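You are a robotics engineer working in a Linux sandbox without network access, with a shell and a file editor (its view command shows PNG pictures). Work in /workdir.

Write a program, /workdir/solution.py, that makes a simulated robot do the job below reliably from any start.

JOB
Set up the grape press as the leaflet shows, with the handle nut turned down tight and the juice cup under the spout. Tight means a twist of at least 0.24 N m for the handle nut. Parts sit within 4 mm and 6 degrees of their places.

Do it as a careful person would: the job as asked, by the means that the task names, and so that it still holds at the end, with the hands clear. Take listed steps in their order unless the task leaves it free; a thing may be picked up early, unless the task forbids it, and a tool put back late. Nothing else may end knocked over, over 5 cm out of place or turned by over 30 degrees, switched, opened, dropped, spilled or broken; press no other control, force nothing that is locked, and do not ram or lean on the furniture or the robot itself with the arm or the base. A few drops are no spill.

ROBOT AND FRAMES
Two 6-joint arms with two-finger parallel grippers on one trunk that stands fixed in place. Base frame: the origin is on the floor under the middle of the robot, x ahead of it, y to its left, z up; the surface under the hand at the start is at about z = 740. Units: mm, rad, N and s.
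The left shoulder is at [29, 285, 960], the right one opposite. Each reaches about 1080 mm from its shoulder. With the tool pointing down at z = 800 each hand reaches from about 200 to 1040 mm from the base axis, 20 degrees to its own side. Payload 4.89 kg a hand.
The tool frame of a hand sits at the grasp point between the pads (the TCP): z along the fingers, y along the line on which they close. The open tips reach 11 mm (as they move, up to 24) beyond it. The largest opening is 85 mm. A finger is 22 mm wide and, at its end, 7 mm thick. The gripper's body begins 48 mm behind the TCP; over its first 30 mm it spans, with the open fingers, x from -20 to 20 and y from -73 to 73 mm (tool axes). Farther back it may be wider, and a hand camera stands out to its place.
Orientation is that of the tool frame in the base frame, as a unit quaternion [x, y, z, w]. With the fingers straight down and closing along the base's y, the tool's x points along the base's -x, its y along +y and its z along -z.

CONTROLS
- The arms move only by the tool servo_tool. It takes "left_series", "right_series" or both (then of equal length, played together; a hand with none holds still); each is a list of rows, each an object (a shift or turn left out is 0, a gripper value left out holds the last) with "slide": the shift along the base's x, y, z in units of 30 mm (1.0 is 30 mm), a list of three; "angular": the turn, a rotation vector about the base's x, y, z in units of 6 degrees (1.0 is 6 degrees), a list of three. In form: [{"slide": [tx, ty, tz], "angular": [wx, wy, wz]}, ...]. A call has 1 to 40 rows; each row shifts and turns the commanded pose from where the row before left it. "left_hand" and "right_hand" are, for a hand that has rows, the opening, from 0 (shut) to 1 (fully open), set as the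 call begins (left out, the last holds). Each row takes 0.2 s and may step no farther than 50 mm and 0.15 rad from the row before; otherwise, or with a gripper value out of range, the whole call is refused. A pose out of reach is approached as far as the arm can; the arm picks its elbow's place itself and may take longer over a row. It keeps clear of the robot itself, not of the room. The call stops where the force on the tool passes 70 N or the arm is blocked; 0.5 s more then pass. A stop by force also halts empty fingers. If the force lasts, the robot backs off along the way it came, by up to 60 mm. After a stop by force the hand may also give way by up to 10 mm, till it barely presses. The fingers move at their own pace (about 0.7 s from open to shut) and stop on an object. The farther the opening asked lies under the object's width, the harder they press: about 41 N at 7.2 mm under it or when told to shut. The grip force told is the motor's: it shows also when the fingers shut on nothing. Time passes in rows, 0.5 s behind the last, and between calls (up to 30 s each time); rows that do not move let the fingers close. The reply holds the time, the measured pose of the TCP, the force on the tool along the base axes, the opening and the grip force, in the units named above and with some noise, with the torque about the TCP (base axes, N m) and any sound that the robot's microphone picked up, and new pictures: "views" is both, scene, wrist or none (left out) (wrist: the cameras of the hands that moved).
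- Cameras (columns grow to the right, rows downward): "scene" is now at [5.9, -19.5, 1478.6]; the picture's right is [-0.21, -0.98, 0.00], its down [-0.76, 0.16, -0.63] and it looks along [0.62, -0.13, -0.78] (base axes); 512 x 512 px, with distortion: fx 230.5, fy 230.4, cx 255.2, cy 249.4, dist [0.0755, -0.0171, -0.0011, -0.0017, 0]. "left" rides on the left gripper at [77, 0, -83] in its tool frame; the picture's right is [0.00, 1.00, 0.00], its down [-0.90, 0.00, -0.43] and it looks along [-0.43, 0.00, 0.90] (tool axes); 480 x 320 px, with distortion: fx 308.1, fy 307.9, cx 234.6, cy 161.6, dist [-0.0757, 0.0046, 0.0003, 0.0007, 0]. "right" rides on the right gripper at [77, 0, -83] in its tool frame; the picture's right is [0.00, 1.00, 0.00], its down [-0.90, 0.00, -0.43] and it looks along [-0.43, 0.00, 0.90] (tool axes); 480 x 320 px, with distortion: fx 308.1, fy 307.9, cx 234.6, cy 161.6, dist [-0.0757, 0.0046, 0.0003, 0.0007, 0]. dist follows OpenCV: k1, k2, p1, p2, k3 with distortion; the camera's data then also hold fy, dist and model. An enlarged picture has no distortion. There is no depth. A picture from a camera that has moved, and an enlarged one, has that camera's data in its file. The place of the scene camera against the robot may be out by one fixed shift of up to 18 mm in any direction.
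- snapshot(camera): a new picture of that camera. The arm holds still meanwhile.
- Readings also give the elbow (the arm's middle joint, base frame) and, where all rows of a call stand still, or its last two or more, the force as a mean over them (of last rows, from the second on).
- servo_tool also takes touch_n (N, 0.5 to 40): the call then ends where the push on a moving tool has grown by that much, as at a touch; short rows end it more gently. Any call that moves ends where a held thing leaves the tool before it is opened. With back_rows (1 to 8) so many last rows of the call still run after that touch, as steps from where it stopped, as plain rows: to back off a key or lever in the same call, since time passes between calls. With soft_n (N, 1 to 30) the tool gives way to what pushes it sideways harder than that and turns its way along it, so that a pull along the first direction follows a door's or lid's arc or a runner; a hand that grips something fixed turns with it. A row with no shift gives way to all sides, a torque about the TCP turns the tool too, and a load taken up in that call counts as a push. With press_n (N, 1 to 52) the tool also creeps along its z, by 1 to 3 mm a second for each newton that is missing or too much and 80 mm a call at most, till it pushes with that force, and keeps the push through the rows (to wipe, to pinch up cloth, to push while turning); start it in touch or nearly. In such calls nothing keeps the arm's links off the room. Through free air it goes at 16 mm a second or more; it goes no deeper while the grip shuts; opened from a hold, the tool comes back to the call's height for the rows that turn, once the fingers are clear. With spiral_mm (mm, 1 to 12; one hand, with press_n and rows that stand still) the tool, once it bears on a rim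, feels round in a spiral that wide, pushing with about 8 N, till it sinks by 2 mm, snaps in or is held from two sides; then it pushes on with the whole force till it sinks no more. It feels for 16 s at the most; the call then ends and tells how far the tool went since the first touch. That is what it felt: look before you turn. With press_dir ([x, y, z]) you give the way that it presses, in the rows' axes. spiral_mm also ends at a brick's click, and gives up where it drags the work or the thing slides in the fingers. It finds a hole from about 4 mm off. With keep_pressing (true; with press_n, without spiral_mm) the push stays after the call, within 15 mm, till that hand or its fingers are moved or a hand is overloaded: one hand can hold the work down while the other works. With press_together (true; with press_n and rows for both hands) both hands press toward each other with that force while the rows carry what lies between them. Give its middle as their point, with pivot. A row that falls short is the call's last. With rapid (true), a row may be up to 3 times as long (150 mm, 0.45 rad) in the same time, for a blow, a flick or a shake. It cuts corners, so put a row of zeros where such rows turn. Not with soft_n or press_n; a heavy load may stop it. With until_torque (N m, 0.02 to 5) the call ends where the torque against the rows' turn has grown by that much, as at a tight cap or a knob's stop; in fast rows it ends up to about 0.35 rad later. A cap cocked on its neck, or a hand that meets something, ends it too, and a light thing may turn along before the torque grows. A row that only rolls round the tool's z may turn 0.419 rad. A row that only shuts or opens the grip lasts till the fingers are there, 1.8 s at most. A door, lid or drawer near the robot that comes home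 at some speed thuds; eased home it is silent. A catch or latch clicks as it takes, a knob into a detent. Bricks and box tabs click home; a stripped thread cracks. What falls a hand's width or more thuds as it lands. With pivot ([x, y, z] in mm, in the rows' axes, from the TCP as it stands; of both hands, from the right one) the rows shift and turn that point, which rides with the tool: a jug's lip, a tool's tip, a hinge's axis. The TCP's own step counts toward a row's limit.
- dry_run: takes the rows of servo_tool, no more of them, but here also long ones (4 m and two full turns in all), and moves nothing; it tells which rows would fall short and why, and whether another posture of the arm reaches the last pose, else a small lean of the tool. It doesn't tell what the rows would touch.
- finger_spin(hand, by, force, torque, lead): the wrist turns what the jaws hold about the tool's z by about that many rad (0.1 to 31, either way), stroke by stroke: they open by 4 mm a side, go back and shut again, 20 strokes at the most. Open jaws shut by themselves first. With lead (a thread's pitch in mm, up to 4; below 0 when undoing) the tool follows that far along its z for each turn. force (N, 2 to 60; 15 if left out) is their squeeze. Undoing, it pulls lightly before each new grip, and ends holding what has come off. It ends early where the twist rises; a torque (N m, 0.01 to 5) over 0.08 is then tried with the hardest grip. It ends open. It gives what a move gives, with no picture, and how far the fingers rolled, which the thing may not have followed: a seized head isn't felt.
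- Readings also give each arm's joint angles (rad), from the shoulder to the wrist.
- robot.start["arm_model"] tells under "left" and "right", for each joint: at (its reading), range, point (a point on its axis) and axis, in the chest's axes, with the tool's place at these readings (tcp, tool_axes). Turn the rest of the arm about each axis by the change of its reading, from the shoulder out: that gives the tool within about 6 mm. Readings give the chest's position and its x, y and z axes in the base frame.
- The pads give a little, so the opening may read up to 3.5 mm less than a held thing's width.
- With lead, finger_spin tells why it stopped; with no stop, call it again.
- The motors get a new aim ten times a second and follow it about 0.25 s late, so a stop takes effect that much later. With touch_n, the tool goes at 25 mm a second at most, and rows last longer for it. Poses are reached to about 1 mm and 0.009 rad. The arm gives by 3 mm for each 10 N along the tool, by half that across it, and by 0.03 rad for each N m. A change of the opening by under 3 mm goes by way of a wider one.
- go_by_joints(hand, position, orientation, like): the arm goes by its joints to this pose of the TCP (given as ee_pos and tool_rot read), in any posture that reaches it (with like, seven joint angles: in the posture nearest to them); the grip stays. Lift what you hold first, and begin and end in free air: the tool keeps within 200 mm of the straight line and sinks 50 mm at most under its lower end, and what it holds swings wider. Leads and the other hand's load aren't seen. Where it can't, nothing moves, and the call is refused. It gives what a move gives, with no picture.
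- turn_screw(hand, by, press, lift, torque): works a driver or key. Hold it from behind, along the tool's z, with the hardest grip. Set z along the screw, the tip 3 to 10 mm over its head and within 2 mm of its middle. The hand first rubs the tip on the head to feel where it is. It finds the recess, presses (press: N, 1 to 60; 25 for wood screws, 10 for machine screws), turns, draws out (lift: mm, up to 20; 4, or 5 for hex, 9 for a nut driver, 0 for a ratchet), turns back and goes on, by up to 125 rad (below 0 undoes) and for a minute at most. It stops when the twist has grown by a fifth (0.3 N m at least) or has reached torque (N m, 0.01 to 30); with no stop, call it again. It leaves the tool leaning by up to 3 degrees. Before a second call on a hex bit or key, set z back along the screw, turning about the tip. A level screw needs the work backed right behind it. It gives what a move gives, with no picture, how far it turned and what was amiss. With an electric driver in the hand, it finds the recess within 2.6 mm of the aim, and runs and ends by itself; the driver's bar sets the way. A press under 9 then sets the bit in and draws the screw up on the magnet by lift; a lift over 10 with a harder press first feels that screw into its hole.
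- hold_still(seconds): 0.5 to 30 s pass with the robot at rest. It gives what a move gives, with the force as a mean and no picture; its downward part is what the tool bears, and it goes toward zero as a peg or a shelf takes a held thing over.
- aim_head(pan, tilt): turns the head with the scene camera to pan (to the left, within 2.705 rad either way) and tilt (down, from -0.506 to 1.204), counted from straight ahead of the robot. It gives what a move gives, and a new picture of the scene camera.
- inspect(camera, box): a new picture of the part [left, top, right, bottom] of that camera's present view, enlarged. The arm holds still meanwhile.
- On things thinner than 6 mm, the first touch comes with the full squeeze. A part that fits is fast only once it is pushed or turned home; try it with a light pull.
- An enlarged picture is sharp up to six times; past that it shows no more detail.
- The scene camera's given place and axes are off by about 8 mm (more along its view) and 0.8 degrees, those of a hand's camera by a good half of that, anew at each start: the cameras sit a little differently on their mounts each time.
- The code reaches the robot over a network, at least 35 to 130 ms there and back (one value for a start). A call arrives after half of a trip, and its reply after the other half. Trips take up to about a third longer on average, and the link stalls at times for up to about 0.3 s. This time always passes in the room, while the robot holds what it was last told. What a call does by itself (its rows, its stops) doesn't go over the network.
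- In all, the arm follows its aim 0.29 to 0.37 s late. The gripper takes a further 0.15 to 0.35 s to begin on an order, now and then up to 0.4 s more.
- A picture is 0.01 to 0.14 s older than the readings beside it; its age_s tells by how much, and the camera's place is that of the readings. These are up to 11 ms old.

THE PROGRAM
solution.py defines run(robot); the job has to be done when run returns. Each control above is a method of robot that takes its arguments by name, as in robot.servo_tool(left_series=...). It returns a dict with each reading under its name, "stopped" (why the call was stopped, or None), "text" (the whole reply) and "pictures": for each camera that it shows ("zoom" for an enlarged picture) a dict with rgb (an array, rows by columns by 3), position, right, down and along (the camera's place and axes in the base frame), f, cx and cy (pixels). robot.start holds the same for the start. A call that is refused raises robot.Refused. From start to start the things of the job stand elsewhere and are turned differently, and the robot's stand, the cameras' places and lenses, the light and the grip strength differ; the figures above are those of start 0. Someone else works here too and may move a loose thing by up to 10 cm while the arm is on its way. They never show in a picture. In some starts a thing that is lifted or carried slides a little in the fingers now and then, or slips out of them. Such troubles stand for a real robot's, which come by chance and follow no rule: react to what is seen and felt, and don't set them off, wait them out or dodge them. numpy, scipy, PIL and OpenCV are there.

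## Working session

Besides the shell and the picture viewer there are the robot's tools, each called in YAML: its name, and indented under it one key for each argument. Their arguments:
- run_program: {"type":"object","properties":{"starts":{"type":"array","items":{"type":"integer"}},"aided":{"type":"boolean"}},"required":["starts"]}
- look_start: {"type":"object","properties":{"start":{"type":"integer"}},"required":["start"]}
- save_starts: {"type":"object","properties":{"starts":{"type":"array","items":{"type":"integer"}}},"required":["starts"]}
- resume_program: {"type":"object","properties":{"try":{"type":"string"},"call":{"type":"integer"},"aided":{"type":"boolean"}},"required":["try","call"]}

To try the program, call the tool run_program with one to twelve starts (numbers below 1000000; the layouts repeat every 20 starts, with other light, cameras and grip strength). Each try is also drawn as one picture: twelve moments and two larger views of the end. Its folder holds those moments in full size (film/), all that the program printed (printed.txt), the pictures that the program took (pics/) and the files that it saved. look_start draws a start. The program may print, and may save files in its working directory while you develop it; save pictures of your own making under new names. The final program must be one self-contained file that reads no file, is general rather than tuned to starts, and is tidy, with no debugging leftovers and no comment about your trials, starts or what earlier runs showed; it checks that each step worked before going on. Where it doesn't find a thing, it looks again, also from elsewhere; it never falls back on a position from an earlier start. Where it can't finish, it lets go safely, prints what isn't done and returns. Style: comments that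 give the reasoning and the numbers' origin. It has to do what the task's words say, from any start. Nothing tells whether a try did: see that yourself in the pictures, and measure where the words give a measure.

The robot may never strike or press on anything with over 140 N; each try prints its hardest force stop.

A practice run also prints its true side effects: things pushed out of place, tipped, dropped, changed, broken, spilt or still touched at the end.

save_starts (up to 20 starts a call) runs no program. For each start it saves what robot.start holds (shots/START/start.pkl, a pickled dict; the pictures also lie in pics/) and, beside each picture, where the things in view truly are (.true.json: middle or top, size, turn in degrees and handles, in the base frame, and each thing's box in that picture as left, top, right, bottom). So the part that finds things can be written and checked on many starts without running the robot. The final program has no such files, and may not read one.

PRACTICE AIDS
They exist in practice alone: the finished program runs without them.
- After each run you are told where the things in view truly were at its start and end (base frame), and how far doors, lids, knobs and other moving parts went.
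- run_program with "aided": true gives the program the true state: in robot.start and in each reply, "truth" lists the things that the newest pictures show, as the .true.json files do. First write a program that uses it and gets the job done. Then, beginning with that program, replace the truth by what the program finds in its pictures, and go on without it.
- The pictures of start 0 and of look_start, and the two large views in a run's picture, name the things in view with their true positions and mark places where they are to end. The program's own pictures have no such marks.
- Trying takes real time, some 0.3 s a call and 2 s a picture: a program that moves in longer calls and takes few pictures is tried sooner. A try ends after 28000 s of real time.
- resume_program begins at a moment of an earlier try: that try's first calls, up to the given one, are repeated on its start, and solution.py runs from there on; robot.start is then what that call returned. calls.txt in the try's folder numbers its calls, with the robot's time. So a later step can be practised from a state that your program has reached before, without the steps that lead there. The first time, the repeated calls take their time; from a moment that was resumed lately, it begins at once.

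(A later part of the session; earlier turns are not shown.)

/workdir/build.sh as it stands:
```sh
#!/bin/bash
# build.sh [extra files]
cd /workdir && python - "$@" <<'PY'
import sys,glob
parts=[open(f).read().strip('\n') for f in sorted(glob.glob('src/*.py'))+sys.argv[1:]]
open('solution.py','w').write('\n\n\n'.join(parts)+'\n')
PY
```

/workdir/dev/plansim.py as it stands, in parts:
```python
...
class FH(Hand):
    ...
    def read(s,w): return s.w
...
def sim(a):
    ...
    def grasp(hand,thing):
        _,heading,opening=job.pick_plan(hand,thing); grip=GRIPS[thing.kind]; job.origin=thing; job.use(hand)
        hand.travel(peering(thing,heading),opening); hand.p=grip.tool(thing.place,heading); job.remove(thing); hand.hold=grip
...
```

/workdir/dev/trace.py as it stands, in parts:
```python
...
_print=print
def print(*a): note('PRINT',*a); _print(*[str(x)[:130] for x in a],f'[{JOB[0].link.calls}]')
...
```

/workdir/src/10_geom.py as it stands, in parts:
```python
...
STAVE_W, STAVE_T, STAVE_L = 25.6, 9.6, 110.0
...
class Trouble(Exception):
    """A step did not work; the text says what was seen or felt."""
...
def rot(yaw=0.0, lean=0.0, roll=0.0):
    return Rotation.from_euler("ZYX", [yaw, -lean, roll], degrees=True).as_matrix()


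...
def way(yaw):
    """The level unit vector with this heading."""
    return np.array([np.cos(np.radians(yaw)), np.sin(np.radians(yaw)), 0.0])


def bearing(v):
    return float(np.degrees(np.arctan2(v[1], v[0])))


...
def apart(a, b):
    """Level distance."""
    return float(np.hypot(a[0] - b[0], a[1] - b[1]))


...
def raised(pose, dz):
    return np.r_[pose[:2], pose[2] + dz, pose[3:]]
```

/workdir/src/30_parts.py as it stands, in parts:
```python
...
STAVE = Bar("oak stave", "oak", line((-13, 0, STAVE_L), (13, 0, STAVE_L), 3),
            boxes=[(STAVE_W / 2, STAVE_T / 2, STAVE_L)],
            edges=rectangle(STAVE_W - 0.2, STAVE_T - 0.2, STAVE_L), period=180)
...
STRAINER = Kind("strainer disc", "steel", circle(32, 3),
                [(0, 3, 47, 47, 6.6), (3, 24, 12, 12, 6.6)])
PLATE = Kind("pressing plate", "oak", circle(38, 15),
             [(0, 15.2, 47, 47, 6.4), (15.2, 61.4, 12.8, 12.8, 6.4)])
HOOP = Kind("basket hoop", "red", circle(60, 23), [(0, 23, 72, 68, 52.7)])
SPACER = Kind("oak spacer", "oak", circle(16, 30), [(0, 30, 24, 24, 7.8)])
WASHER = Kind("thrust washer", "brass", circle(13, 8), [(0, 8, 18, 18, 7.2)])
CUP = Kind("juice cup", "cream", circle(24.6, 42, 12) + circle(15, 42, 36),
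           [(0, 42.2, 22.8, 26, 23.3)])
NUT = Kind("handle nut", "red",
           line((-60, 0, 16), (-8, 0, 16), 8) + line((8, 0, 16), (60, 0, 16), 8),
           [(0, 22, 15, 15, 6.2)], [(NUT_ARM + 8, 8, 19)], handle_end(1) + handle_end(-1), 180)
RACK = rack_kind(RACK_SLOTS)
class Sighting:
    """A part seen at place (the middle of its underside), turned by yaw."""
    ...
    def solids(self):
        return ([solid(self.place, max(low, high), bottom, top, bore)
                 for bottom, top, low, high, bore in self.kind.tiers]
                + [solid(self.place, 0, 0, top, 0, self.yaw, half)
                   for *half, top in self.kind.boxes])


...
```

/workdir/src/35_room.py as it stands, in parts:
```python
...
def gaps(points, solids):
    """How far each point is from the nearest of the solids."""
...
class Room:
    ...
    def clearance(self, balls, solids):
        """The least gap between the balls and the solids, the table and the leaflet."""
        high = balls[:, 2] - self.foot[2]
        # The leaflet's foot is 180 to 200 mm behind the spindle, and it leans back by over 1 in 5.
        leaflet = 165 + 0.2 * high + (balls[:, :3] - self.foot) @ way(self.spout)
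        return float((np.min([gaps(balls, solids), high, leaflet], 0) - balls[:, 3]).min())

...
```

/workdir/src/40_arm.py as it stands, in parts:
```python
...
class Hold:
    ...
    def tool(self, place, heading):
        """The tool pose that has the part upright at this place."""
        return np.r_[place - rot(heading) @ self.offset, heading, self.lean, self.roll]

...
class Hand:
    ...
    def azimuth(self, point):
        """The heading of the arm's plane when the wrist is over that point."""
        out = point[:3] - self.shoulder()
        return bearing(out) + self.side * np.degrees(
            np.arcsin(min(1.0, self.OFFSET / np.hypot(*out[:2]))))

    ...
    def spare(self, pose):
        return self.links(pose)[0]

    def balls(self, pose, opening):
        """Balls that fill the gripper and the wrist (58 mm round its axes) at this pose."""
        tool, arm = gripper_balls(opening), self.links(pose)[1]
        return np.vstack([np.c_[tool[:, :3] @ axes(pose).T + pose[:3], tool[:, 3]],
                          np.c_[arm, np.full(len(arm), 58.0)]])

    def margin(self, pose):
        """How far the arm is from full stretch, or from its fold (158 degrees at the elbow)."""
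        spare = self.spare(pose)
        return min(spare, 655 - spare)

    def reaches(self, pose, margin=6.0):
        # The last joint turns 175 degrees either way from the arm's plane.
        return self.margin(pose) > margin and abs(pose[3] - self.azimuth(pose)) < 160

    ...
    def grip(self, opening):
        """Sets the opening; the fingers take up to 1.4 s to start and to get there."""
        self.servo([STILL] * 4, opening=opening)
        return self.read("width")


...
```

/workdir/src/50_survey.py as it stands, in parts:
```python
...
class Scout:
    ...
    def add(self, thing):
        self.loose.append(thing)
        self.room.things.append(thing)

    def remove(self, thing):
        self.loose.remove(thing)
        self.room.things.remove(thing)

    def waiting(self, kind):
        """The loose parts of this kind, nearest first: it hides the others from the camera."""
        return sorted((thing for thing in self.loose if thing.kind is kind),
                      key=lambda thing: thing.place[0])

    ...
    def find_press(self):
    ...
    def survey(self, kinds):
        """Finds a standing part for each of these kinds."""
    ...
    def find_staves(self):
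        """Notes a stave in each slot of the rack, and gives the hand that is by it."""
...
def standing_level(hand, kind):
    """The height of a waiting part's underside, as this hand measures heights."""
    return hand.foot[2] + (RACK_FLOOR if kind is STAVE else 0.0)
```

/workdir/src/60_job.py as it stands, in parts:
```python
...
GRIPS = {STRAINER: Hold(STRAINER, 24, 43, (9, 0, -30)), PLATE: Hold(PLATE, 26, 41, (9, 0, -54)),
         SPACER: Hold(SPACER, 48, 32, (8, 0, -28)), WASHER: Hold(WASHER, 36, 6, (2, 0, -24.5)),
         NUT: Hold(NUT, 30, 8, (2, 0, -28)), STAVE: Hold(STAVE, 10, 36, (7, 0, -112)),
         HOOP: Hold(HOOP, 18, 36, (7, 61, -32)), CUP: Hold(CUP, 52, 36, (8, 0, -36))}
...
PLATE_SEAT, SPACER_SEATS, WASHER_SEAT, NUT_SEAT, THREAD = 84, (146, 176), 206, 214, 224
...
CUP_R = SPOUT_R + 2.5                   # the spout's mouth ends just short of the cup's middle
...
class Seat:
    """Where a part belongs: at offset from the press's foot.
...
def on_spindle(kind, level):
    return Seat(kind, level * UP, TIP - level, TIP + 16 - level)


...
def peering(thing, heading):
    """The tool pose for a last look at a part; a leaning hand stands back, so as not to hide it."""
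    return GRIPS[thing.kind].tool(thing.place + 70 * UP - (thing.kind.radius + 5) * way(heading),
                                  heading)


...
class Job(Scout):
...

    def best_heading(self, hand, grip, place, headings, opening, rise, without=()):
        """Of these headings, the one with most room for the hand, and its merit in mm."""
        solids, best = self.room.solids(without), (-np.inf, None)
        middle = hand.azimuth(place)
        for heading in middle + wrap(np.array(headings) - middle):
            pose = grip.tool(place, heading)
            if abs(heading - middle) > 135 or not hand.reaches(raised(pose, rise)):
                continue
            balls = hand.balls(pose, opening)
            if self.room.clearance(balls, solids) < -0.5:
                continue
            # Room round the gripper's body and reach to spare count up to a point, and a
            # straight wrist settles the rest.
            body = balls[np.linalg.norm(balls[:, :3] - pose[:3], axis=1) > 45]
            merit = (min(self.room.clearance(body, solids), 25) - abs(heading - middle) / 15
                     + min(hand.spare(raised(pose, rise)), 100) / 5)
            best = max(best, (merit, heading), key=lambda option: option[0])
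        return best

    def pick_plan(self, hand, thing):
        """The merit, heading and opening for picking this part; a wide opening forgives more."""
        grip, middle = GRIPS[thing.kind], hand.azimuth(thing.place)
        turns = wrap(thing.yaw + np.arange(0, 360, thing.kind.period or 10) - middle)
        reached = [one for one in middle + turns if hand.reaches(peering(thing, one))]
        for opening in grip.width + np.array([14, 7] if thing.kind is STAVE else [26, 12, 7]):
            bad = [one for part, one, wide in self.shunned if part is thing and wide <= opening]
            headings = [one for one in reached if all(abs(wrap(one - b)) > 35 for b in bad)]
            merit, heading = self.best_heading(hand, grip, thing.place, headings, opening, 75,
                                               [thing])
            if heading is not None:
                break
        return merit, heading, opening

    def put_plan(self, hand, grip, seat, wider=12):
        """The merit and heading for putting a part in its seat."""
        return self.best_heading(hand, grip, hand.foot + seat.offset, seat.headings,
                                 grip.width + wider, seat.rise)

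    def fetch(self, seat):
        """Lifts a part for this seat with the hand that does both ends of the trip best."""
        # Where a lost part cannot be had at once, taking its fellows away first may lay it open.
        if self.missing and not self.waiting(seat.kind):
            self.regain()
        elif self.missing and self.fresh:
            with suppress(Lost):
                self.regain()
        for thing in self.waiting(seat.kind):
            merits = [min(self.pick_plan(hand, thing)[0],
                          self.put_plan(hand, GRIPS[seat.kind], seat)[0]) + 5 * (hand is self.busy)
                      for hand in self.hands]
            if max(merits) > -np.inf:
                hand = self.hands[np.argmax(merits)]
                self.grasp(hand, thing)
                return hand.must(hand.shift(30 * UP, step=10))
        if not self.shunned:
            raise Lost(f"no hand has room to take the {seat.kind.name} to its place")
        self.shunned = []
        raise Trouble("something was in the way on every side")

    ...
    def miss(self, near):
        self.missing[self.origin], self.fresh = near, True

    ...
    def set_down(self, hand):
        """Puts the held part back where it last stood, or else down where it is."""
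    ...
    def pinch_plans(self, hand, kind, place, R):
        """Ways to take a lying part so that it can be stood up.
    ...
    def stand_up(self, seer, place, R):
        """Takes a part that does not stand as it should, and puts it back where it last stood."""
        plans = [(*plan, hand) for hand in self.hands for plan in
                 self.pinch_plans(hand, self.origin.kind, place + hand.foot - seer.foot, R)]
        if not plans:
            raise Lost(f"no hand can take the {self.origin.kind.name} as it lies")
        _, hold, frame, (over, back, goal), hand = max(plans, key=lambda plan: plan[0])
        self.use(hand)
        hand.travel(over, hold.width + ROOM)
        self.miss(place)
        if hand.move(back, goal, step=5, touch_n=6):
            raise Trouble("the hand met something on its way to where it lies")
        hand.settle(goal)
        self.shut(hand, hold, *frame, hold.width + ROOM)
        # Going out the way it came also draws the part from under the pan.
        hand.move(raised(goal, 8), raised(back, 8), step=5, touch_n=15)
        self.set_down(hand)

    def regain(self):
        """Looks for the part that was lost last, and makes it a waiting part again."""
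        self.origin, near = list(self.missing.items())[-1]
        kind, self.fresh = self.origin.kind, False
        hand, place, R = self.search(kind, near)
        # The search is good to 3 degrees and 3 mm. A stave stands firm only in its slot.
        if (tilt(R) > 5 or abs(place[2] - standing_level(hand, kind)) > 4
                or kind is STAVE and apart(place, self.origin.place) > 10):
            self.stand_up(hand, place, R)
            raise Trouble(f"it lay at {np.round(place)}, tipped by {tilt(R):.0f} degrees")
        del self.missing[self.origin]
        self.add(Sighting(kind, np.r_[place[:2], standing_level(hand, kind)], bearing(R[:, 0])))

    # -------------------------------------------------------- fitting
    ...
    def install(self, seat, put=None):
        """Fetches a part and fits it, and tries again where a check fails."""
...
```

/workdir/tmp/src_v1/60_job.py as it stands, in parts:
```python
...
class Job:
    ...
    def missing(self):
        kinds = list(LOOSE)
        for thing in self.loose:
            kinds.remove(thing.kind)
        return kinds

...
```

```bash
cd /workdir && cat src/50_survey.py && cat dev/plansim.py dev/layouts.py dev/fakejob.py
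```

```text
# ---------------------------------------------------------------- finding things

# A sighting's quality is the share of a part's edges and colour that show. A look-alike has up
# to half of them in a wide picture, and less in an enlarged one, where edges are told apart.
SURE, SURE_ENLARGED, POSSIBLE = 0.7, 0.55, 0.4


class Scout:
    """Both hands, and what their cameras have found out about the room."""

    def __init__(self, robot):
        self.link = Link(robot)
        self.hands = [Hand(self.link, "left"), Hand(self.link, "right")]
        self.busy = self.room = None
        self.loose = []         # the parts that wait to be fitted

    def add(self, thing):
        self.loose.append(thing)
        self.room.things.append(thing)

    def remove(self, thing):
        self.loose.remove(thing)
        self.room.things.remove(thing)

    def waiting(self, kind):
        """The loose parts of this kind, nearest first: it hides the others from the camera."""
        return sorted((thing for thing in self.loose if thing.kind is kind),
                      key=lambda thing: thing.place[0])

    def nearest_hand(self, place):
        return min(self.hands, key=lambda hand: apart(hand.shoulder(), place))

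    def park(self, hand):
        """Takes the hand high up to its own side, out of the head camera's view of the table."""
        goal = np.array([420, hand.side * 520, TABLE + 360, 0, 0, 0.0])
        if hand.room:
            hand.travel(goal)
        else:
            hand.must(hand.move(raised(hand.pose(), max(0, goal[2] - hand.pose()[2])), goal))

    def use(self, hand):
        """Only one hand is at the press at a time."""
        if self.busy not in (None, hand):
            self.park(self.busy)
        self.busy = hand

    def view(self, hand, target, distance, turn=0.0, slant=20.0):
        """Brings the camera to look at the target; a flatter view takes less reach."""
        heading = hand.azimuth(target) + turn
        while hand.spare(view_pose(target, distance, heading, slant)) < 25 and slant < 70:
            slant += 3
        self.use(hand)
        hand.travel(view_pose(target, distance, heading, slant), 85)

    def measure_press(self, hand, near, swing):
        """Views the socket ring from several sides, which also calibrates the hand's camera.

        Views from far and near tell a shift of the camera from a turn; swing turns them all."""
        views, pics, rings, half = [], [], [], 60
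        for turn, slant, distance in ((0, 25, 370), (65, 45, 330), (0, 58, 330), (0, 55, 215),
                                      (-65, 45, 330), (-20, 25, 450)):
            if distance < 300 and not rings:
                break       # it is not safe to go near a thing that has not been measured
            self.view(hand, near, distance, turn + swing, slant)
            pic = hand.look(circle(RING_OUT + half / 2 + 5, 0).points + near)
            views.append((hand.pose(), pic))
            ring = find_ring(pic, near, half)
            if ring is not None:
                pics.append(pic)
                rings.append(ring)
                near, half = np.r_[ring[:2], TABLE + RING], 15
        if len(rings) < 5:      # with fewer, the ring's height is not told from the camera's tilt
            raise Trouble(f"the socket ring showed in only {len(rings)} views")
        hand.mount, ring, miss = calibrate(pics, rings)
        if miss > 1.0:
            raise Trouble(f"the views of the socket ring differ by {miss:.1f} pixels")
        hand.align(views)
        hand.foot = np.r_[ring[:2], ring[2] - RING]
        hand.cast = hand.look().cast        # the last view has much bare table in it
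        return ring

    def pans(self):
        """Places where the head camera sees a pan; the head turns when those are used up."""
        for pan in (None, 0.0, -0.5, 0.5):
            for hand in self.hands:
                self.park(hand)
            if pan is not None:
                self.link.call("aim_head", pan=pan, tilt=0.75)
            yield from pan_candidates(Picture(self.link.picture("scene")))

    def find_press(self):
        for near, swing in zip(self.pans(), cycle((0, 15, -15, 8, -8))):
            self.room = self.hands[0].room = self.hands[1].room = Room(near)
            try:
                left = self.measure_press(self.hands[0], near, swing)
                self.room.foot = self.hands[0].foot
                right = self.measure_press(self.hands[1], left[:3], swing)
                differ = np.linalg.norm(left[:3] - right[:3])
                if differ > 3:      # each is good to about 1 mm
                    raise Trouble(f"the two hands see it {differ:.0f} mm apart")
                break
            except Trouble as trouble:
                print(f"Press: {trouble}; looking again.")
        else:
            raise Trouble("the press was not found")
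        self.room.foot = np.mean([hand.foot for hand in self.hands], 0)
        # The sockets give the yaw up to a tenth of a turn; the spout and three feet settle it.
        yaw = left[3] + wrap(right[3] - left[3], 36) / 2
        pic = self.busy.look()
        marks = np.vstack([line((100, 0, 62), (SPOUT_R, 0, 60), 6).points]
                          + [[105 * way(a) + 4 * UP] * 2 for a in (60, 180, 300)])
        self.room.spout = max(yaw + np.arange(0, 360, 36),
                              key=lambda a: pic.share_of("red", marks @ rot(a).T + self.room.foot))

    def look_closely(self, hand, guess):
        """Finds the part within 25 mm of the guess in an enlarged picture, or gives None."""
        kind = guess.kind
        top = Map(hand.look(guess.hull(15)), guess.place, kind.radius + 25,
                  max(0.5, kind.radius / 80))
        return next(iter(find(top, kind, guess.place[2], 1)), None)

    def sweep(self, near=None):
        """Looks down near that place and then over all the table; gives hands and their maps."""
        # A view covers some 600 by 350 mm beside the fingers; these overlap round the press.
        targets = [self.room.foot + (dx, dy, 0) for dx, dy in (
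            (-150, -130), (30, -180), (-150, 130), (10, 270), (-150, -300), (-150, 300))]
        if near is not None:
            targets.insert(0, np.r_[near[:2], self.room.foot[2]])
        for turn, target in product((0, 45, -45), targets):
            hand = self.hands[int(target[1] < self.room.foot[1])]
            try:
                self.view(hand, target, 450, turn - hand.azimuth(target))
            except Trouble as trouble:
                print(f"Survey: {trouble}; looking from elsewhere.")
                continue
            yield hand, Map(hand.look(), target, 330, 1.5)

    def strangers(self, hand, top, kind):
        """What looks like a standing part of this kind on the map, and is not known yet."""
        count = 3 + sum(thing.kind is kind for thing in self.room.things)
        for seen in find(top, kind, standing_level(hand, kind), count):
            if seen.quality > POSSIBLE and all(apart(seen.place, thing.place) > 15
                                               for thing in self.room.things):
                yield seen

    def survey(self, kinds):
        """Finds a standing part for each of these kinds."""
        for hand, top in self.sweep():
            for kind in dict.fromkeys(kinds):
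                for seen in self.strangers(hand, top, kind):
                    if kind in kinds and seen.quality < SURE:
                        seen = self.look_closely(hand, seen)
                    if kind in kinds and seen and seen.quality > SURE_ENLARGED:
                        kinds.remove(kind)
                        self.add(seen)
            if not kinds:
                return
        raise Trouble("not found: " + ", ".join(kind.name for kind in kinds))

    def leads(self, kind, near):
        """Places where the middle of a part that was lost near there may be, likely ones first."""
        below = [np.r_[near[:2], self.room.foot[2] + 45]]
        if apart(near, self.room.foot) < PAN_R:
            below += [below[0] + 85 * UP, below[0] + 160 * UP]      # it may lie on the press
        for hand, top in self.sweep(near):
            if kind is not STAVE:       # any corner of the rack looks like one stave's end
                yield from (seen.place + kind.height / 2 * UP
                            for seen in self.strangers(hand, top, kind))
            patches = self.room.stray_patches(top.pic, kind, top.xy.mean((0, 1)))
            yield from sorted(patches, key=lambda patch: apart(patch, near))[:3]
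            yield from below

    def search(self, kind, near):
        """Finds a lost part however it lies. Gives the hand that saw it, its place and axes."""
        others = [one for thing in self.room.things if thing.kind is kind for one in thing.solids()]
        box = (kind.size + 35) * np.vstack([np.eye(3), -np.eye(3)])
        tried = []
        for lead in self.leads(kind, near):
            if len(tried) == 20 or any(np.linalg.norm(lead - other) < 30 for other in tried):
                continue
            tried.append(lead)
            hand = self.nearest_hand(lead)
            with suppress(Trouble):
                # A middling match is looked at again from other sides.
                for sides in ((0, 60, -60), (-30, 95, 30), (30, -95, -30)):
                    pics = []
                    for turn, slant in zip(sides, (12, 33, 33)):
                        self.view(hand, lead, 330, turn, slant)
                        pics.append(hand.look(lead + box))
                    quality, place, R = find_lying(pics, kind, lead, hand.foot[2], others)
                    if quality > SURE:
                        return hand, place, R
                    if quality < SURE_ENLARGED:
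                        break
                    lead = place + kind.height / 2 * R[:, 2]
        raise Lost(f"the {kind.name} was not found again")

    def check_rack(self):
        """Looks straight at the rack, and gives how far it stands from where it was noted."""
        rack, staves = self.waiting(RACK)[0], self.waiting(STAVE)
        slots = [((stave.place - rack.place) @ rot(rack.yaw))[:2] for stave in staves]
        hand, noted = self.nearest_hand(rack.place), rack.place
        self.view(hand, noted + 60 * UP, 430)
        seen = find(Map(hand.look(), noted, 220, 1.5), rack_kind(slots), hand.foot[2])
        if seen and seen[0].quality > SURE_ENLARGED:
            rack.place, rack.yaw = seen[0].place, rack.yaw + wrap(seen[0].yaw - rack.yaw, 180)
        for stave, (x, y) in zip(staves, slots):
            stave.place, stave.yaw = rack.place + rot(rack.yaw) @ (x, y, RACK_FLOOR), rack.yaw
        return apart(rack.place, noted)

    def find_staves(self):
        """Notes a stave in each slot of the rack, and gives the hand that is by it."""
        rack = self.waiting(RACK)[0]
        for x, y in RACK_SLOTS:
            self.add(Sighting(STAVE, rack.place + rot(rack.yaw) @ (x, y, RACK_FLOOR), rack.yaw))
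        self.check_rack()       # seen in part, it can be mistaken by one row of slots
        return self.nearest_hand(rack.place)


def standing_level(hand, kind):
    """The height of a waiting part's underside, as this hand measures heights."""
    return hand.foot[2] + (RACK_FLOOR if kind is STAVE else 0.0)
exec(open('/workdir/dev/lib.py').read())
from multiprocessing import Pool
KINDS={k.name:k for k in GRIPS}; L=pickle.load(open('/workdir/dev/layouts.pkl','rb'))
class FH(Hand):
    def __init__(s,name): s.name=name; s.side=1 if name=='left' else -1; s.hold=None; s.p=np.array([420,s.side*520,1100,0,0,0.]); s.w=85
    def pose(s): return s.p.copy()
    def read(s,w): return s.w
    def move(s,*poses,opening=None,**k):
        s.p=poses[-1].copy(); s.w=opening or s.w
    def shift(s,by,**k): s.p[:3]+=by
def sim(a):
    s,seed,movekind=a; rng=np.random.default_rng(seed); foot,th=L[s][:2]
    job=Job.__new__(Job); job.room=Room(foot+RING*UP+np.r_[rng.normal(0,.5,3)]); job.busy=None; job.loose=[]; job.shunned=[]; job.missing={}; job.hands=[FH('left'),FH('right')]
    for h in job.hands: h.room=job.room; h.foot=job.room.foot+rng.normal(0,.4,3)
    for k,p,y in th: job.add(Sighting(KINDS[k],p+np.r_[rng.normal(0,.5,2),0],y))
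    st=job.waiting(STAVE); job.add(Sighting(RACK,np.r_[np.mean([t.place for t in st],0)[:2],740],st[0].yaw)); sh=job.nearest_hand(job.loose[-1].place); msgs=[]; used=''
    def grasp(hand,thing):
        _,heading,opening=job.pick_plan(hand,thing); grip=GRIPS[thing.kind]; job.origin=thing; job.use(hand)
        hand.travel(peering(thing,heading),opening); hand.p=grip.tool(thing.place,heading); job.remove(thing); hand.hold=grip
    job.grasp=grasp
    sockets = sorted((socket(180 + a) for a in range(18, 360, 36)), key=lambda seat: job.put_plan(sh, GRIPS[STAVE], seat)[0])
    seats=[on_spindle(STRAINER, FLOOR), on_spindle(PLATE, PLATE_SEAT), *sockets, Seat(HOOP, HOOP_SEAT * UP, 20, TIP + 16 - HOOP_SEAT),*[on_spindle(SPACER, l) for l in SPACER_SEATS],on_spindle(WASHER, WASHER_SEAT),on_spindle(NUT, THREAD),Seat(CUP, CUP_R * way(180), 0, 60, [360])]
    for seat in seats:
        def put_it(move):
            if move:
                t=job.waiting(seat.kind)[0]; p0,y0=t.place,t.yaw
                for _ in range(200):
                    t.place=p0+rng.uniform(40,100)*way(rng.uniform(0,360)); t.yaw=y0+rng.uniform(-30,30); H=t.hull()
                    if job.room.clearance(np.c_[H+5*UP,np.zeros(len(H))],job.room.solids([t]))>4.9 and apart(t.place,foot)>PAN_R+t.kind.radius*0.7: break
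                else: t.place,t.yaw=p0,y0
            job.fetch(seat); hand=job.busy; _,heading=job.put_plan(hand,hand.hold,seat); place=hand.foot+seat.offset
            hand.travel(hand.hold.tool(place+(45*way(180)+14*UP if seat.kind is CUP else seat.rise*UP),heading))
            hand.p=hand.hold.tool(place,heading); hand.w=hand.hold.width+12; hand.hold=None; hand.p[2]+=32
        if movekind and seat.kind is not STAVE:
            for _ in range(movekind):
                keep=(list(job.loose),list(job.room.things),[(t,t.place,t.yaw) for t in job.loose],[(h.p.copy(),h.w) for h in job.hands],job.busy)
                try: put_it(True)
                except Trouble as e: msgs.append(f'moved {seat.kind.name} {[t.place[:2].round() for t,p,y in keep[2] if t.place is not p]}: {e}')
                job.loose[:],job.room.things[:]=keep[:2]; job.busy=keep[4]
                for t,p,y in keep[2]: t.place,t.yaw=p,y
                for h,(p,w) in zip(job.hands,keep[3]): h.p,h.w,h.hold=p,w,None
        try: put_it(False)
        except Trouble as e: msgs.append(f'{seat.kind.name} {job.origin.place[:2].round()}: {e}'); break
        used+=job.busy.name[0]; job.room.things.append(Sighting(seat.kind,job.room.foot+seat.offset,job.busy.p[3]))
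    return s,used,msgs
if __name__=='__main__':
    cv2.setNumThreads(1)
    with Pool(2) as p:
        for s,used,msgs in p.imap(sim,[(s,seed+s*10,int(sys.argv[2])) for s in sorted(L) for seed in range(int(sys.argv[1]))]):
            if msgs or len(sys.argv)>3: print(s,used,*msgs,sep=' | ')
exec(open('/workdir/dev/lib.py').read())
import re
KINDS={k.name:k for k in GRIPS}; out={}
for d in sorted(glob.glob('/workdir/runs/0[23]*_start*')):
    s=int(d.split('start')[1])%20
    if not os.path.exists(d+'/log.pkl') or 'set up' not in open(d+'/printed.txt').read() or 'FAILED' in open(d+'/printed.txt').read(): continue
    log=pickle.load(open(d+'/log.pkl','rb')); m=re.search(r'foot \[([^\]]*)\]',log[-1][0])
    if not m: continue
    foot=np.r_[np.round(np.array(m[1].split(),float)[:2],-1),740]; th=[]; need={k:1 for k in KINDS}; need['oak spacer']=2; need['oak stave']=10
    n=sum('PRINT' in t for t,k in log)
    for t,k in log:
        if '] grasp' in t and need[k['kind']] and k['q']>0.3 and all(apart(k['place'],p)>25 for _,p,_ in th):
            need[k['kind']]-=1; th.append((k['kind'],np.r_[k['place'][:2],746 if 'stave' in k['kind'] else 740],bearing(k['R'][:,0])))
    if not any(need.values()) and (s not in out or n<=out[s][2]): out[s]=(foot,th,n,d)
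pickle.dump(out,open('/workdir/dev/layouts.pkl','wb')); print({s:v[2] for s,v in sorted(out.items())})
exec(open('/workdir/dev/dropdata.py').read())
def fakejob(foot,spout,things):
    job=Job.__new__(Job); job.room=Room(foot+RING*UP); job.room.spout=spout; job.room.things=list(things); job.hands=[]; job.busy=None; job.shunned=[]
    for n in ('left','right'):
        h=Hand.__new__(Hand); h.name=n; h.side=1 if n=='left' else -1; h.room=job.room; h.foot=foot; job.hands.append(h)
    return job
```

```bash
cd /workdir && python - <<'E'
p='src/60_job.py'; s=open(p).read()
old='''        reached = [one for one in middle + turns if hand.reaches(peering(thing, one))]
'''
new='''        reached = [one for one in middle + turns if hand.reaches(peering(thing, one))]
        rise = STAVE_L + 20 if thing.kind is STAVE else 75      # a stave rises over its fellows
'''
assert old in s; s=s.replace(old,new)
old='''headings, opening, 75,
'''
assert old in s; s=s.replace(old,'''headings, opening, rise,
''')
open(p,'w').write(s)
E
./build.sh dev/trace.py; head -20 dev/lib.py; export OMP_NUM_THREADS=1; time python dev/plansim.py 1 0 v; nproc
```

```text
import glob,sys,pickle,json,os
sys.path.insert(0,'/workdir/dev')
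for _f in sorted(glob.glob('/workdir/src/*.py')): exec(compile(open(_f).read(),_f,'exec'),globals())
np.set_printoptions(precision=2,suppress=True,linewidth=220)
def draw(pic,Ps,s=1.5,cols=((0,255,0),(255,0,255),(0,255,255),(255,255,0))):
    im=cv2.resize(np.ascontiguousarray(pic.rgb[...,::-1]).astype(np.uint8),None,fx=s,fy=s,interpolation=cv2.INTER_CUBIC)
    for k,P in enumerate(Ps):
        if isinstance(P,Outline): P=P.points
        for u,v in (pic.project(P)+0.5)*s-0.5:
            if 0<=u<im.shape[1]-1 and 0<=v<im.shape[0]-1: im[int(round(v)),int(round(u))]=cols[k%len(cols)]
    return im[::-1,::-1].copy() if im.shape[0]!=im.shape[1] else im
def grid(ims,cols,out='/workdir/tmp/a.png'):
    h=max(i.shape[0] for i in ims); w=max(i.shape[1] for i in ims); o=[]
    for i in ims:
        c=np.zeros((h,w,3),np.uint8); c[:i.shape[0],:i.shape[1]]=i; o.append(c)
    while len(o)%cols: o.append(np.zeros_like(o[0]))
    cv2.imwrite(out,np.vstack([np.hstack(o[i:i+cols]) for i in range(0,len(o),cols)]))
def loadpic(f,m=np.zeros(6)):
    f=f[:-4] if f.endswith('.png') else f
    d=json.load(open(f+'.json')); d['rgb']=cv2.imread(f+'.png')[...,::-1]; return Picture(d,m)
0 | llrrrrllllllrrrrrr
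1 | rrrrrlrrrrllrrrrrr
2 | llrrrlrrllllrrlrrr
3 | lllrrrrrrrrrrrrrrr
4 | rrrrrrrrrrrlrrrrrr
5 | rrrrllllllllrrrrrr
6 | llrrrlllllllllllll
7 | rrrrrlrrrrllrrrrrr
8 | llrrlrrrllllrrrrrr
10 | llrrrlrrrrrlrrlrrr
11 | rrrrrrrrrrrrrrrrrr
12 | rrrlllllllllrrrrrr
13 | llrrrlllllllrrllll
14 | llllrrrrrrrrrrrrrr
15 | rrrrrrrrrrrlrrrrrr
16 | rrrrrrrrrrrrrrrrrr
17 | llrlllllllllrrrrrr
18 | llrrrrrrrrrrrrrrrr
19 | llrrlrrrllllrrrrrr
1
real	1m1.768s
user	1m56.081s
sys	0m0.146s
```

```bash
cd /workdir && export OMP_NUM_THREADS=1; time python dev/plansim.py 4 0; time timeout 330 python dev/plansim.py 1 4
```

```text
4 | llrrrrrrrlllrrrrr | juice cup [ 463. -231.]: no hand has room to take the juice cup to its place
4 | rrrrrrrrrlllrrrrr | juice cup [ 462. -231.]: no hand has room to take the juice cup to its place
3 | lllrrrrrrrrrrrrrrr | moved juice cup [array([ 533., -252.])]: no hand has room to take the juice cup to its place
8 | llrrlrrrllllrrrrrr | moved thrust washer [array([712., -66.])]: no hand has room to take the thrust washer to its place
12 | rrrlllllllllrrrrrr | moved handle nut [array([ 617., -174.])]: no hand has room to take the handle nut to its place
14 | llllrrrrrrrrrrrrrr | moved thrust washer [array([ 678., -225.])]: no hand has room to take the thrust washer to its place | moved thrust washer [array([ 665., -227.])]: no hand has room to take the thrust washer to its place
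16 | rrrrrrrrrrrrrrrrrr | moved juice cup [array([ 512., -182.])]: no hand has room to take the juice cup to its place
17 | llrlllllllllrrrrrr | moved handle nut [array([606.,   4.])]: no hand has room to take the handle nut to its place
real	4m10.296s
user	7m52.396s
sys	0m0.313s

real	3m22.704s
user	6m23.875s
sys	0m0.170s
```

```bash
cd /workdir && export OMP_NUM_THREADS=1; cat > tmp/dbg.py <<'E'
exec(open('/workdir/dev/plansim.py').read().split("if __name__")[0])
of=Job.fetch
def fetch(self,seat):
    try: return of(self,seat)
    except Lost:
        for t in self.waiting(seat.kind):
            print(' thing',t.place,'foot',self.room.foot)
            for h in self.hands:
                print('  ',h.name,self.pick_plan(h,t),self.put_plan(h,GRIPS[seat.kind],seat))
                if seat.kind is CUP:
                    pose=GRIPS[CUP].tool(h.foot+seat.offset,0); b=h.balls(pose,64); sol=self.room.solids()
                    g=gaps(b,sol)-b[:,3]; i=g.argmin(); print('    spare',h.spare(raised(pose,60)),h.margin(raised(pose,60)),'clear',self.room.clearance(b,sol),g[i],b[i]-np.r_[h.foot,0], 'az',h.azimuth(pose))
            print('  others',[(o.kind.name,o.place[:2].round(),round(apart(o.place,t.place))) for o in self.room.things if o is not t and apart(o.place,t.place)<130 and o.kind is not STAVE])
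        raise
Job.fetch=fetch
for a in [(4,40,0),(4,41,0),(4,42,0),(4,43,0),(3,30,4),(8,80,4),(12,120,4),(14,140,4),(16,160,4),(17,170,4)]: print(sim(a))
E
time python tmp/dbg.py
```

```text
(4, 'rrrrrrrrrrrlrrrrrr', [])
 thing [517.24 -27.07 740.  ] foot [679.38 -39.87 740.  ]
   left (np.float64(39.386160544644596), np.float64(-29.999999999999943), np.int64(78)) (-inf, None)
    spare 343.5090756558603 311.4909243441397 clear -1.0 -1.0 [-145.55   33.     35.58    1.  ] az -32.51061989516508
   right (np.float64(39.480463944581736), np.float64(30.00000000000001), np.int64(78)) (-inf, None)
    spare 405.95022695839134 249.04977304160866 clear -1.0 -1.0 [-145.55   33.     35.58    1.  ] az 26.11650949897286
  others []
(4, 'llrrrrrrrlllrrrrr', ['juice cup [ 463. -231.]: no hand has room to take the juice cup to its place'])
 thing [516.62 -26.48 740.  ] foot [680.15 -40.52 740.38]
   left (np.float64(39.00842644154679), np.float64(-30.0), np.int64(78)) (-inf, None)
    spare 342.2207944948913 312.7792055051087 clear -1.0 -1.0 [-145.55   33.     35.58    1.  ] az -32.53275594347109
   right (np.float64(39.10703379676602), np.float64(29.999999999999993), np.int64(78)) (-inf, None)
    spare 405.5832950577585 249.4167049422415 clear -0.9206104295980282 -0.9206104295980282 [-145.55   33.     35.58    1.  ] az 26.05730530477326
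  others []
(4, 'rrrrrrrrrlllrrrrr', ['juice cup [ 462. -231.]: no hand has room to take the juice cup to its place'])
(4, 'llrrrrrrrlllrrrrrr', [])
 thing [ 533.03 -252.33  740.  ] foot [ 680.79 -189.63  739.52]
   left (np.float64(37.41250980121647), np.float64(-6.25530144162537), np.int64(78)) (-inf, None)
    spare 217.92403214951082 217.92403214951082 clear -1.0 -1.0 [-145.55  -38.     35.58    1.  ] az -42.00932094130253
   right (np.float64(39.98672597016679), np.float64(3.7446985583746475), np.int64(78)) (-inf, None)
    spare 503.7109948036742 151.28900519632577 clear -1.0 -1.0 [-145.55  -38.     35.58    1.  ] az 11.7421108740142
  others []
(3, 'lllrrrrrrrrrrrrrrr', ['moved juice cup [array([ 533., -252.])]: no hand has room to take the juice cup to its place'])
 thing [712.5  -65.54 740.  ] foot [830.48 -40.21 739.71]
   left (-inf, None, np.int64(43)) (-inf, None)
   right (-inf, None, np.int64(43)) (np.float64(32.4408117404714), np.float64(19.999999999999996))
  others [('juice cup', array([ 725., -165.]), 101), ('strainer disc', array([830., -40.]), 121), ('pressing plate', array([830., -40.]), 121), ('basket hoop', array([830., -40.]), 121), ('oak spacer', array([830., -40.]), 121), ('oak spacer', array([830., -40.]), 121)]
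(8, 'llrrlrrrllllrrrrrr', ['moved thrust washer [array([712., -66.])]: no hand has room to take the thrust washer to its place'])
 thing [ 616.51 -173.96  740.  ] foot [779.68 -39.54 740.02]
   left (-inf, None, np.int64(37)) (np.float64(34.89957547502439), np.float64(-29.999999999999993))
   right (-inf, None, np.int64(37)) (np.float64(42.46820086812894), np.float64(20.00000000000001))
  others [('juice cup', array([ 666., -174.]), 50)]
(12, 'rrrlllllllllrrrrrr', ['moved handle nut [array([ 617., -174.])]: no hand has room to take the handle nut to its place'])
 thing [ 677.52 -225.45  740.  ] foot [ 779.41 -189.1   739.41]
   left (-inf, None, np.int64(43)) (-inf, None)
   right (-inf, None, np.int64(43)) (np.float64(44.87193808484225), np.float64(10.000000000000004))
  others [('juice cup', array([ 633., -307.]), 93), ('strainer disc', array([ 779., -189.]), 108), ('pressing plate', array([ 779., -189.]), 108), ('basket hoop', array([ 779., -189.]), 108), ('oak spacer', array([ 779., -189.]), 108), ('oak spacer', array([ 779., -189.]), 108)]
 thing [ 665.08 -226.77  740.  ] foot [ 779.41 -189.1   739.41]
   left (-inf, None, np.int64(43)) (-inf, None)
   right (-inf, None, np.int64(43)) (np.float64(44.87193808484225), np.float64(10.000000000000004))
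  others [('juice cup', array([ 633., -307.]), 86), ('strainer disc', array([ 779., -189.]), 120), ('pressing plate', array([ 779., -189.]), 120), ('basket hoop', array([ 779., -189.]), 120), ('oak spacer', array([ 779., -189.]), 120), ('oak spacer', array([ 779., -189.]), 120)]
(14, 'llllrrrrrrrrrrrrrr', ['moved thrust washer [array([ 678., -225.])]: no hand has room to take the thrust washer to its place', 'moved thrust washer [array([ 665., -227.])]: no hand has room to take the thrust washer to its place'])
 thing [ 512.29 -182.5   740.  ] foot [ 679.31 -139.8   739.52]
   left (np.float64(38.82095270312898), np.float64(-24.946162531832528), np.int64(78)) (-inf, None)
    spare 261.569338345941 261.569338345941 clear -1.0 -1.0 [-145.55  -33.     35.58    1.  ] az -39.181808503163886
   right (np.float64(39.934918902734644), np.float64(15.053837468167492), np.int64(78)) (-inf, None)
    spare 474.4250724056281 180.5749275943719 clear -1.0 -1.0 [-145.55  -33.     35.58    1.  ] az 16.860483983840293
  others []
(16, 'rrrrrrrrrrrrrrrrrr', ['moved juice cup [array([ 512., -182.])]: no hand has room to take the juice cup to its place'])
 thing [605.72   3.6  740.  ] foot [779.82  10.91 739.62]
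   left (-inf, None, np.int64(37)) (np.float64(39.77340096785646), np.float64(-19.99999999999997))
   right (-inf, None, np.int64(37)) (np.float64(37.63415892515292), np.float64(20.0))
  others []
(17, 'llrlllllllllrrrrrr', ['moved handle nut [array([606.,   4.])]: no hand has room to take the handle nut to its place'])
real	2m16.809s
user	2m14.445s
sys	0m0.126s
```

```bash
cd /workdir && python - <<'E'
p='src/60_job.py'; s=open(p).read()
def rep(old,new):
    global s
    assert s.count(old)==1,old; s=s.replace(old,new)
rep('''    def put_plan(self, hand, grip, seat, wider=12):
        """The merit and heading for putting a part in its seat."""
        return self.best_heading(hand, grip, hand.foot + seat.offset, seat.headings,
                                 grip.width + wider, seat.rise)

    def fetch(self, seat):
        """Lifts a part for this seat with the hand that does both ends of the trip best."""
''','''    def put_plan(self, hand, grip, seat, wider=12, without=()):
        """The merit and heading for putting a part in its seat."""
        return self.best_heading(hand, grip, hand.foot + seat.offset, seat.headings,
                                 grip.width + wider, seat.rise, without)

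    def carrier(self, thing, seat):
        """The hand that does both ends of the part's trip best; None if neither has room."""
        merits = [min(self.pick_plan(hand, thing)[0],
                      self.put_plan(hand, GRIPS[thing.kind], seat, without=[thing])[0])
                  + 5 * (hand is self.busy) for hand in self.hands]
        return self.hands[np.argmax(merits)] if max(merits) > -np.inf else None

    def fetch(self, seat):
        """Lifts a part for this seat."""
''')
rep('''            self.regain()
        elif self.missing and self.fresh:
            with suppress(Lost):
                self.regain()
        for thing in self.waiting(seat.kind):
            merits = [min(self.pick_plan(hand, thing)[0],
                          self.put_plan(hand, GRIPS[seat.kind], seat)[0]) + 5 * (hand is self.busy)
                      for hand in self.hands]
            if max(merits) > -np.inf:
                hand = self.hands[np.argmax(merits)]
                self.grasp(hand, thing)
''','''            self.regain(seat)
        elif self.missing and self.fresh:
            with suppress(Lost):
                self.regain(seat)
        for thing in self.waiting(seat.kind):
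            hand = self.carrier(thing, seat)
            if hand:
                self.grasp(hand, thing)
''')
rep('''    def regain(self):
''','''    def regain(self, seat):
''')
rep('''        del self.missing[self.origin]
        self.add(Sighting(kind, np.r_[place[:2], standing_level(hand, kind)], bearing(R[:, 0])))
''','''        thing = Sighting(kind, np.r_[place[:2], standing_level(hand, kind)], bearing(R[:, 0]))
        if not self.carrier(thing, seat):
            self.stand_up(hand, thing.place, rot(thing.yaw))
            raise Trouble(f"it stood at {np.round(place)}, with no room for the usual hold")
        del self.missing[self.origin]
        self.add(thing)
''')
rep('''"""Takes a part that does not stand as it should, and puts it back where it last stood."""''','''"""Takes a part that is tipped or hemmed in, and puts it back where it last stood."""''')
open(p,'w').write(s)
p='dev/plansim.py'; s=open(p).read()
rep('''                else: t.place,t.yaw=p0,y0
''','''                else: t.place,t.yaw=p0,y0
                if not job.carrier(t,seat):
                    job.remove(t); job.origin=Sighting(t.kind,p0,y0); plans=[(*q,h) for h in job.hands for q in job.pinch_plans(h,t.kind,t.place,rot(t.yaw))]
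                    if not plans: raise Trouble('NO PINCH')
                    q=max(plans,key=lambda q:q[0]); raise Trouble(f'pinch ok merit {q[0]:.0f} lean {q[1].lean} pose {q[3][-1].round()} {q[4].name}')
''')
open(p,'w').write(s)
E
cat dev/sabotage.py; export OMP_NUM_THREADS=1; time timeout 500 python dev/plansim.py 1 4
```

```text
ORDER=[NUT,STAVE,PLATE,SPACER,STAVE]
def work(job):
    job.find_press(); job.survey([STRAINER, PLATE, RACK, HOOP, SPACER, SPACER, WASHER, NUT, CUP]); job.find_staves()
    rng=np.random.default_rng(int(abs(job.room.foot[0]*1000)))
    for n,kind in enumerate(ORDER):
        seat=socket(18) if kind is STAVE else Seat(CUP,CUP_R*way(job.room.spout),0,60,[job.room.spout+180]) if kind is CUP else on_spindle(kind,{NUT:THREAD,WASHER:WASHER_SEAT}.get(kind,150))
        state=[0]
        def put(hand,seat):
            if state[0]:
                job.set_down(hand); job.missing.clear()
                if job.origin not in job.loose: job.add(job.origin)
                return _print('OK',kind.name,job.link.calls)
            state[0]=1; hold=hand.hold; foot=hand.foot; o=job.origin.place; u=unit((o-foot)*(1,1,0)); hd=hand.pose()[3]
            if kind in (SPACER,PLATE,CUP,NUT):
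                for a in rng.permutation([-130,-100,-70,-40,40,70,100,130]):
                    g=hold.tool(o+25*UP,hand.azimuth(o)+a); g[4]-=90 if kind is not NUT else 0; g[2]=foot[2]+(78 if kind is PLATE else 45 if kind is not NUT else 150)
                    if kind is NUT: g[5]=55
                    try: hand.travel(g); break
                    except Trouble: pass
                if kind is not NUT: hand.shift(-40*UP,step=4,touch_n=4)
            else:
                if kind in (HOOP,STRAINER): g=hold.tool(foot+(94+rng.uniform(0.1,0.5)*kind.radius)*u+125*UP,hand.azimuth(foot))
                elif kind is STAVE: g=hold.tool(o-rng.uniform(10,60)*u+130*UP-(50*way(hd) if n<3 else 0),hd)
                else: g=hold.tool(o+(120+60*rng.random())*UP-20*u,hd); g[4]+=rng.uniform(10,40)
                hand.travel(g)
            hand.hold=None; hand.grip(hold.width+25); hand.shift(40*UP); hand.hold=hold; hand.grip(0)
        try: job.install(seat,put)
        except Trouble as e:
            print('FAILED',kind.name,e); job.missing.clear()
            if job.busy.hold: job.set_down(job.busy); job.missing.clear()
Job.work=work
8 | llrrlrrrllllrrrrrr | moved thrust washer [array([712., -66.])]: pinch ok merit 47 lean 25 pose [708. -70. 766.  43.  25.  -0.] right
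12 | rrrlllllllllrrrrrr | moved handle nut [array([ 617., -174.])]: NO PINCH
14 | llllrrrrrrrrrrrrrr | moved thrust washer [array([ 678., -225.])]: pinch ok merit 40 lean 25 pose [ 673. -230.  765.   42.   25.    0.] right | moved thrust washer [array([ 665., -227.])]: pinch ok merit 50 lean 25 pose [ 660. -231.  765.   42.   25.    0.] right
17 | llrlllllllllrrrrrr | moved handle nut [array([606.,   4.])]: pinch ok merit 50 lean -25 pose [606.  -2. 767. -88. -25.  -0.] left
real	4m23.121s
user	8m14.618s
sys	0m0.214s
```

```bash
cd /workdir && cat dev/trace.py && cat > dev/sab_hem.py <<'E'


_pinches=pinches
def pinches(kind):
    return [h for h in _pinches(kind) if abs(h.lean-GRIPS[kind].lean)>18]
def work(job):
    job.find_press(); job.survey([STRAINER, PLATE, RACK, HOOP, SPACER, SPACER, WASHER, NUT, CUP]); job.find_staves()
    for kind in [WASHER,NUT,CUP]:
        seat=Seat(CUP,CUP_R*way(job.room.spout),0,60,[job.room.spout+180]) if kind is CUP else on_spindle(kind,{NUT:THREAD,WASHER:WASHER_SEAT}.get(kind,150))
        t=job.waiting(kind)[0]; job.remove(t); job.origin=t; job.miss(t.place); first=[1]
        job.carrier=lambda thing,seat: None if first and first.pop() else Job.carrier(job,thing,seat)
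        def put(hand,seat):
            job.set_down(hand); job.missing.clear()
            if job.origin not in job.loose: job.add(job.origin)
            return _print('OK',kind.name,job.link.calls)
        try: job.install(seat,put)
        except Trouble as e:
            print('FAILED',kind.name,e); job.missing.clear()
            if job.busy.hold: job.set_down(job.busy); job.missing.clear()
Job.work=work
E
./build.sh dev/trace.py dev/sab_hem.py
```

```text
import pickle, traceback, time
LOG=[]; OUT=open('trace.txt','w'); JOB=[None]
def fmt(a):
    if isinstance(a,(float,np.floating)): return f'{a:.2f}'
    if isinstance(a,(list,np.ndarray)):
        try: return str(np.round(np.array(a,float),1 if np.abs(np.array(a,float)).max()>1 else 2))
        except Exception: return str(a)
    return str(a)
def note(*a,**k):
    link=JOB[0].link
    t=f"[{link.calls} t{link.reply['clock']:.0f}] "+' '.join(fmt(x) for x in a)
    OUT.write(t+'\n'); OUT.flush()
    if 'pic' in k:
        p=k.pop('pic'); k['balls']=p.balls; k['pic']=dict(rgb=p.rgb.astype(np.uint8),position=p.p,right=p.R[:,0],down=p.R[:,1],along=p.R[:,2],f=p.f[0],fy=p.f[1],cx=p.c[0],cy=p.c[1],dist=p.dist)
    LOG.append((t,k))
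def terr(k,place,R):
    T=[t for t in JOB[0].link.truth if t['name']==k.name]
    return min((np.array(t['centre'])-place-R[:,2]*k.height/2 for t in T),key=np.linalg.norm) if T else None
_locate=locate_held; FITS=[]
def locate_held(pic,*a):
    o=_locate(pic,*a); FITS.append((pic,o))
    return o
_check=Job.check_hold
def check_hold(self,hand):
    FITS.clear(); pose=hand.pose(); h0=hand.hold; place,R=h0.part(pose); q=_check(self,hand); kind=h0.kind
    pic,o=next(f for f in FITS if f[1][2]==q)
    note('hold',hand.name[0],kind.name,'shift',R.T@(o[0]-place),'turn',Rotation.from_matrix(R.T@o[1]).as_rotvec(degrees=True),'q',q,'ADOPT' if hand.hold is not h0 else '','truth',terr(kind,*o[:2]),pic=pic,kind=kind.name,place=o[0],R=o[1],place0=place,R0=R,q=q,pivot=pose[:3])
    return q
Job.check_hold=check_hold
_lower=Job.lower
def lower(self,hand,seat,heading):
    c=self.link.calls; h=_lower(self,hand,seat,heading); note('lowered',seat.kind.name,h,'calls',self.link.calls-c,hand.read('ft_force'),hand.read('grasp_force')); return h
Job.lower=lower
_sight=Job.sight
def sight(self,hand,kind,offset,*a):
    s=_sight(self,hand,kind,offset,*a); note('sight',kind.name,s and s.place-hand.foot-offset,s and s.quality); return s
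Job.sight=sight
_mp=Scout.measure_press
def measure_press(self,hand,near,s):
    r=_mp(self,hand,near,s); note('cal',hand.name,hand.mount,r); return r
Scout.measure_press=measure_press
_refine=refine
def refine(pic,kind,place,yaw,reach=3.0):
    o=_refine(pic,kind,place,yaw,reach); c=sys._getframe(1).f_code.co_name
    if c!='find' and not (c=='grasp' and reach>2):
        note(c,kind.name,'shift',o.place-place,'yaw',o.yaw-yaw if kind.period else 0,'q',o.quality,'truth',terr(kind,o.place,np.eye(3)),pic=pic,kind=kind.name,place=o.place,R=rot(o.yaw),q=o.quality)
    return o
_find=find
def find(top,kind,level,count=3):
    o=_find(top,kind,level,count)
    if o and o[0].quality>0.4 or top.cell<1.5: note('find',top.cell,kind.name,' '.join(f'{s.quality:.2f}@{s.place[0]:.0f},{s.place[1]:.0f}' for s in o),**(dict(pic=top.pic,kind=kind.name,place=o[0].place,R=rot(o[0].yaw)) if o and top.cell<1.5 else {}))
    return o
_fl=find_lying
def find_lying(pics,kind,near,table,others):
    o=_fl(pics,kind,near,table,others); T=[t for t in JOB[0].link.truth if t['name']==kind.name]
    mid=o[1]+o[2][:,2]*kind.height/2; t=min(T,key=lambda t:np.linalg.norm(t['centre']-mid)) if T else None
    for i,p in enumerate(pics): note('lying' if i==0 else 'lyin+',kind.name,'q',o[0],'mid',mid,'tilt',tilt(o[2]),'truth',t and (t['centre']-mid),t and t.get('tilt'),pic=p,kind=kind.name,place=o[1],R=o[2],q=o[0])
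    return o
_shut=Job.shut
def shut(self,hand,grip,place,R,opening):
    odd=grip is not GRIPS[grip.kind]
    if odd: note('pinch',hand.name,grip.kind.name,'lean',grip.lean,'spin',grip.spin,'pose',hand.pose(),pic=hand.look(),kind=grip.kind.name,place=place,R=R)
    _shut(self,hand,grip,place,R,opening)
    if odd: note('width',hand.read('width'))
Job.shut=shut
_rel=Job.release
def release(self,hand,*a):
    if sys._getframe(1).f_code.co_name=='set_down':
        place,R=hand.hold.part(hand.pose()); note('setdown',hand.hold.kind.name,'pose',hand.pose(),'part',place-self.origin.place,'tilt',tilt(R),pic=hand.look(),kind=hand.hold.kind.name,place=place,R=R)
    _rel(self,hand,*a)
Job.release=release
import sys
_call=Link.call
Link.calls=0; Link.truth=[]
def call(self,control,**a):
    r=_call(self,control,**a); self.calls+=1
    if r.get('truth'): self.truth=r['truth']['things'] if isinstance(r['truth'],dict) else r['truth']
    if 'heard' in r.get('text',''): note('SOUND',[l for l in r['text'].splitlines() if 'heard' in l])
    if r.get('stopped') or 'spiral_mm' in a:
        h=JOB[0].busy; s=str(r.get('stopped'))
        note('TOUCH' if 'changed by as much' in s else 'STOP '+s[:150],{k:v for k,v in a.items() if 'series' not in k and k!='press_dir'},h and h.hold and h.hold.part(h.pose())[0]-h.foot,h and h.read('ft_force'),h and h.read('width'))
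    return r
Link.call=call
_print=print
def print(*a): note('PRINT',*a); _print(*[str(x)[:130] for x in a],f'[{JOB[0].link.calls}]')
_run=run; _init=Job.__init__
def init(self,robot): JOB[0]=self; _init(self,robot)
Job.__init__=init
def run(robot):
    np.set_printoptions(precision=2,suppress=True,linewidth=200)
    try: _run(robot); note('cpu',time.process_time(),'foot',JOB[0].room.foot,'spout',JOB[0].room.spout)
    except Exception as e: note(traceback.format_exc()); print('CRASH',repr(e)[:300])
    pickle.dump(LOG,open('log.pkl','wb'))
```

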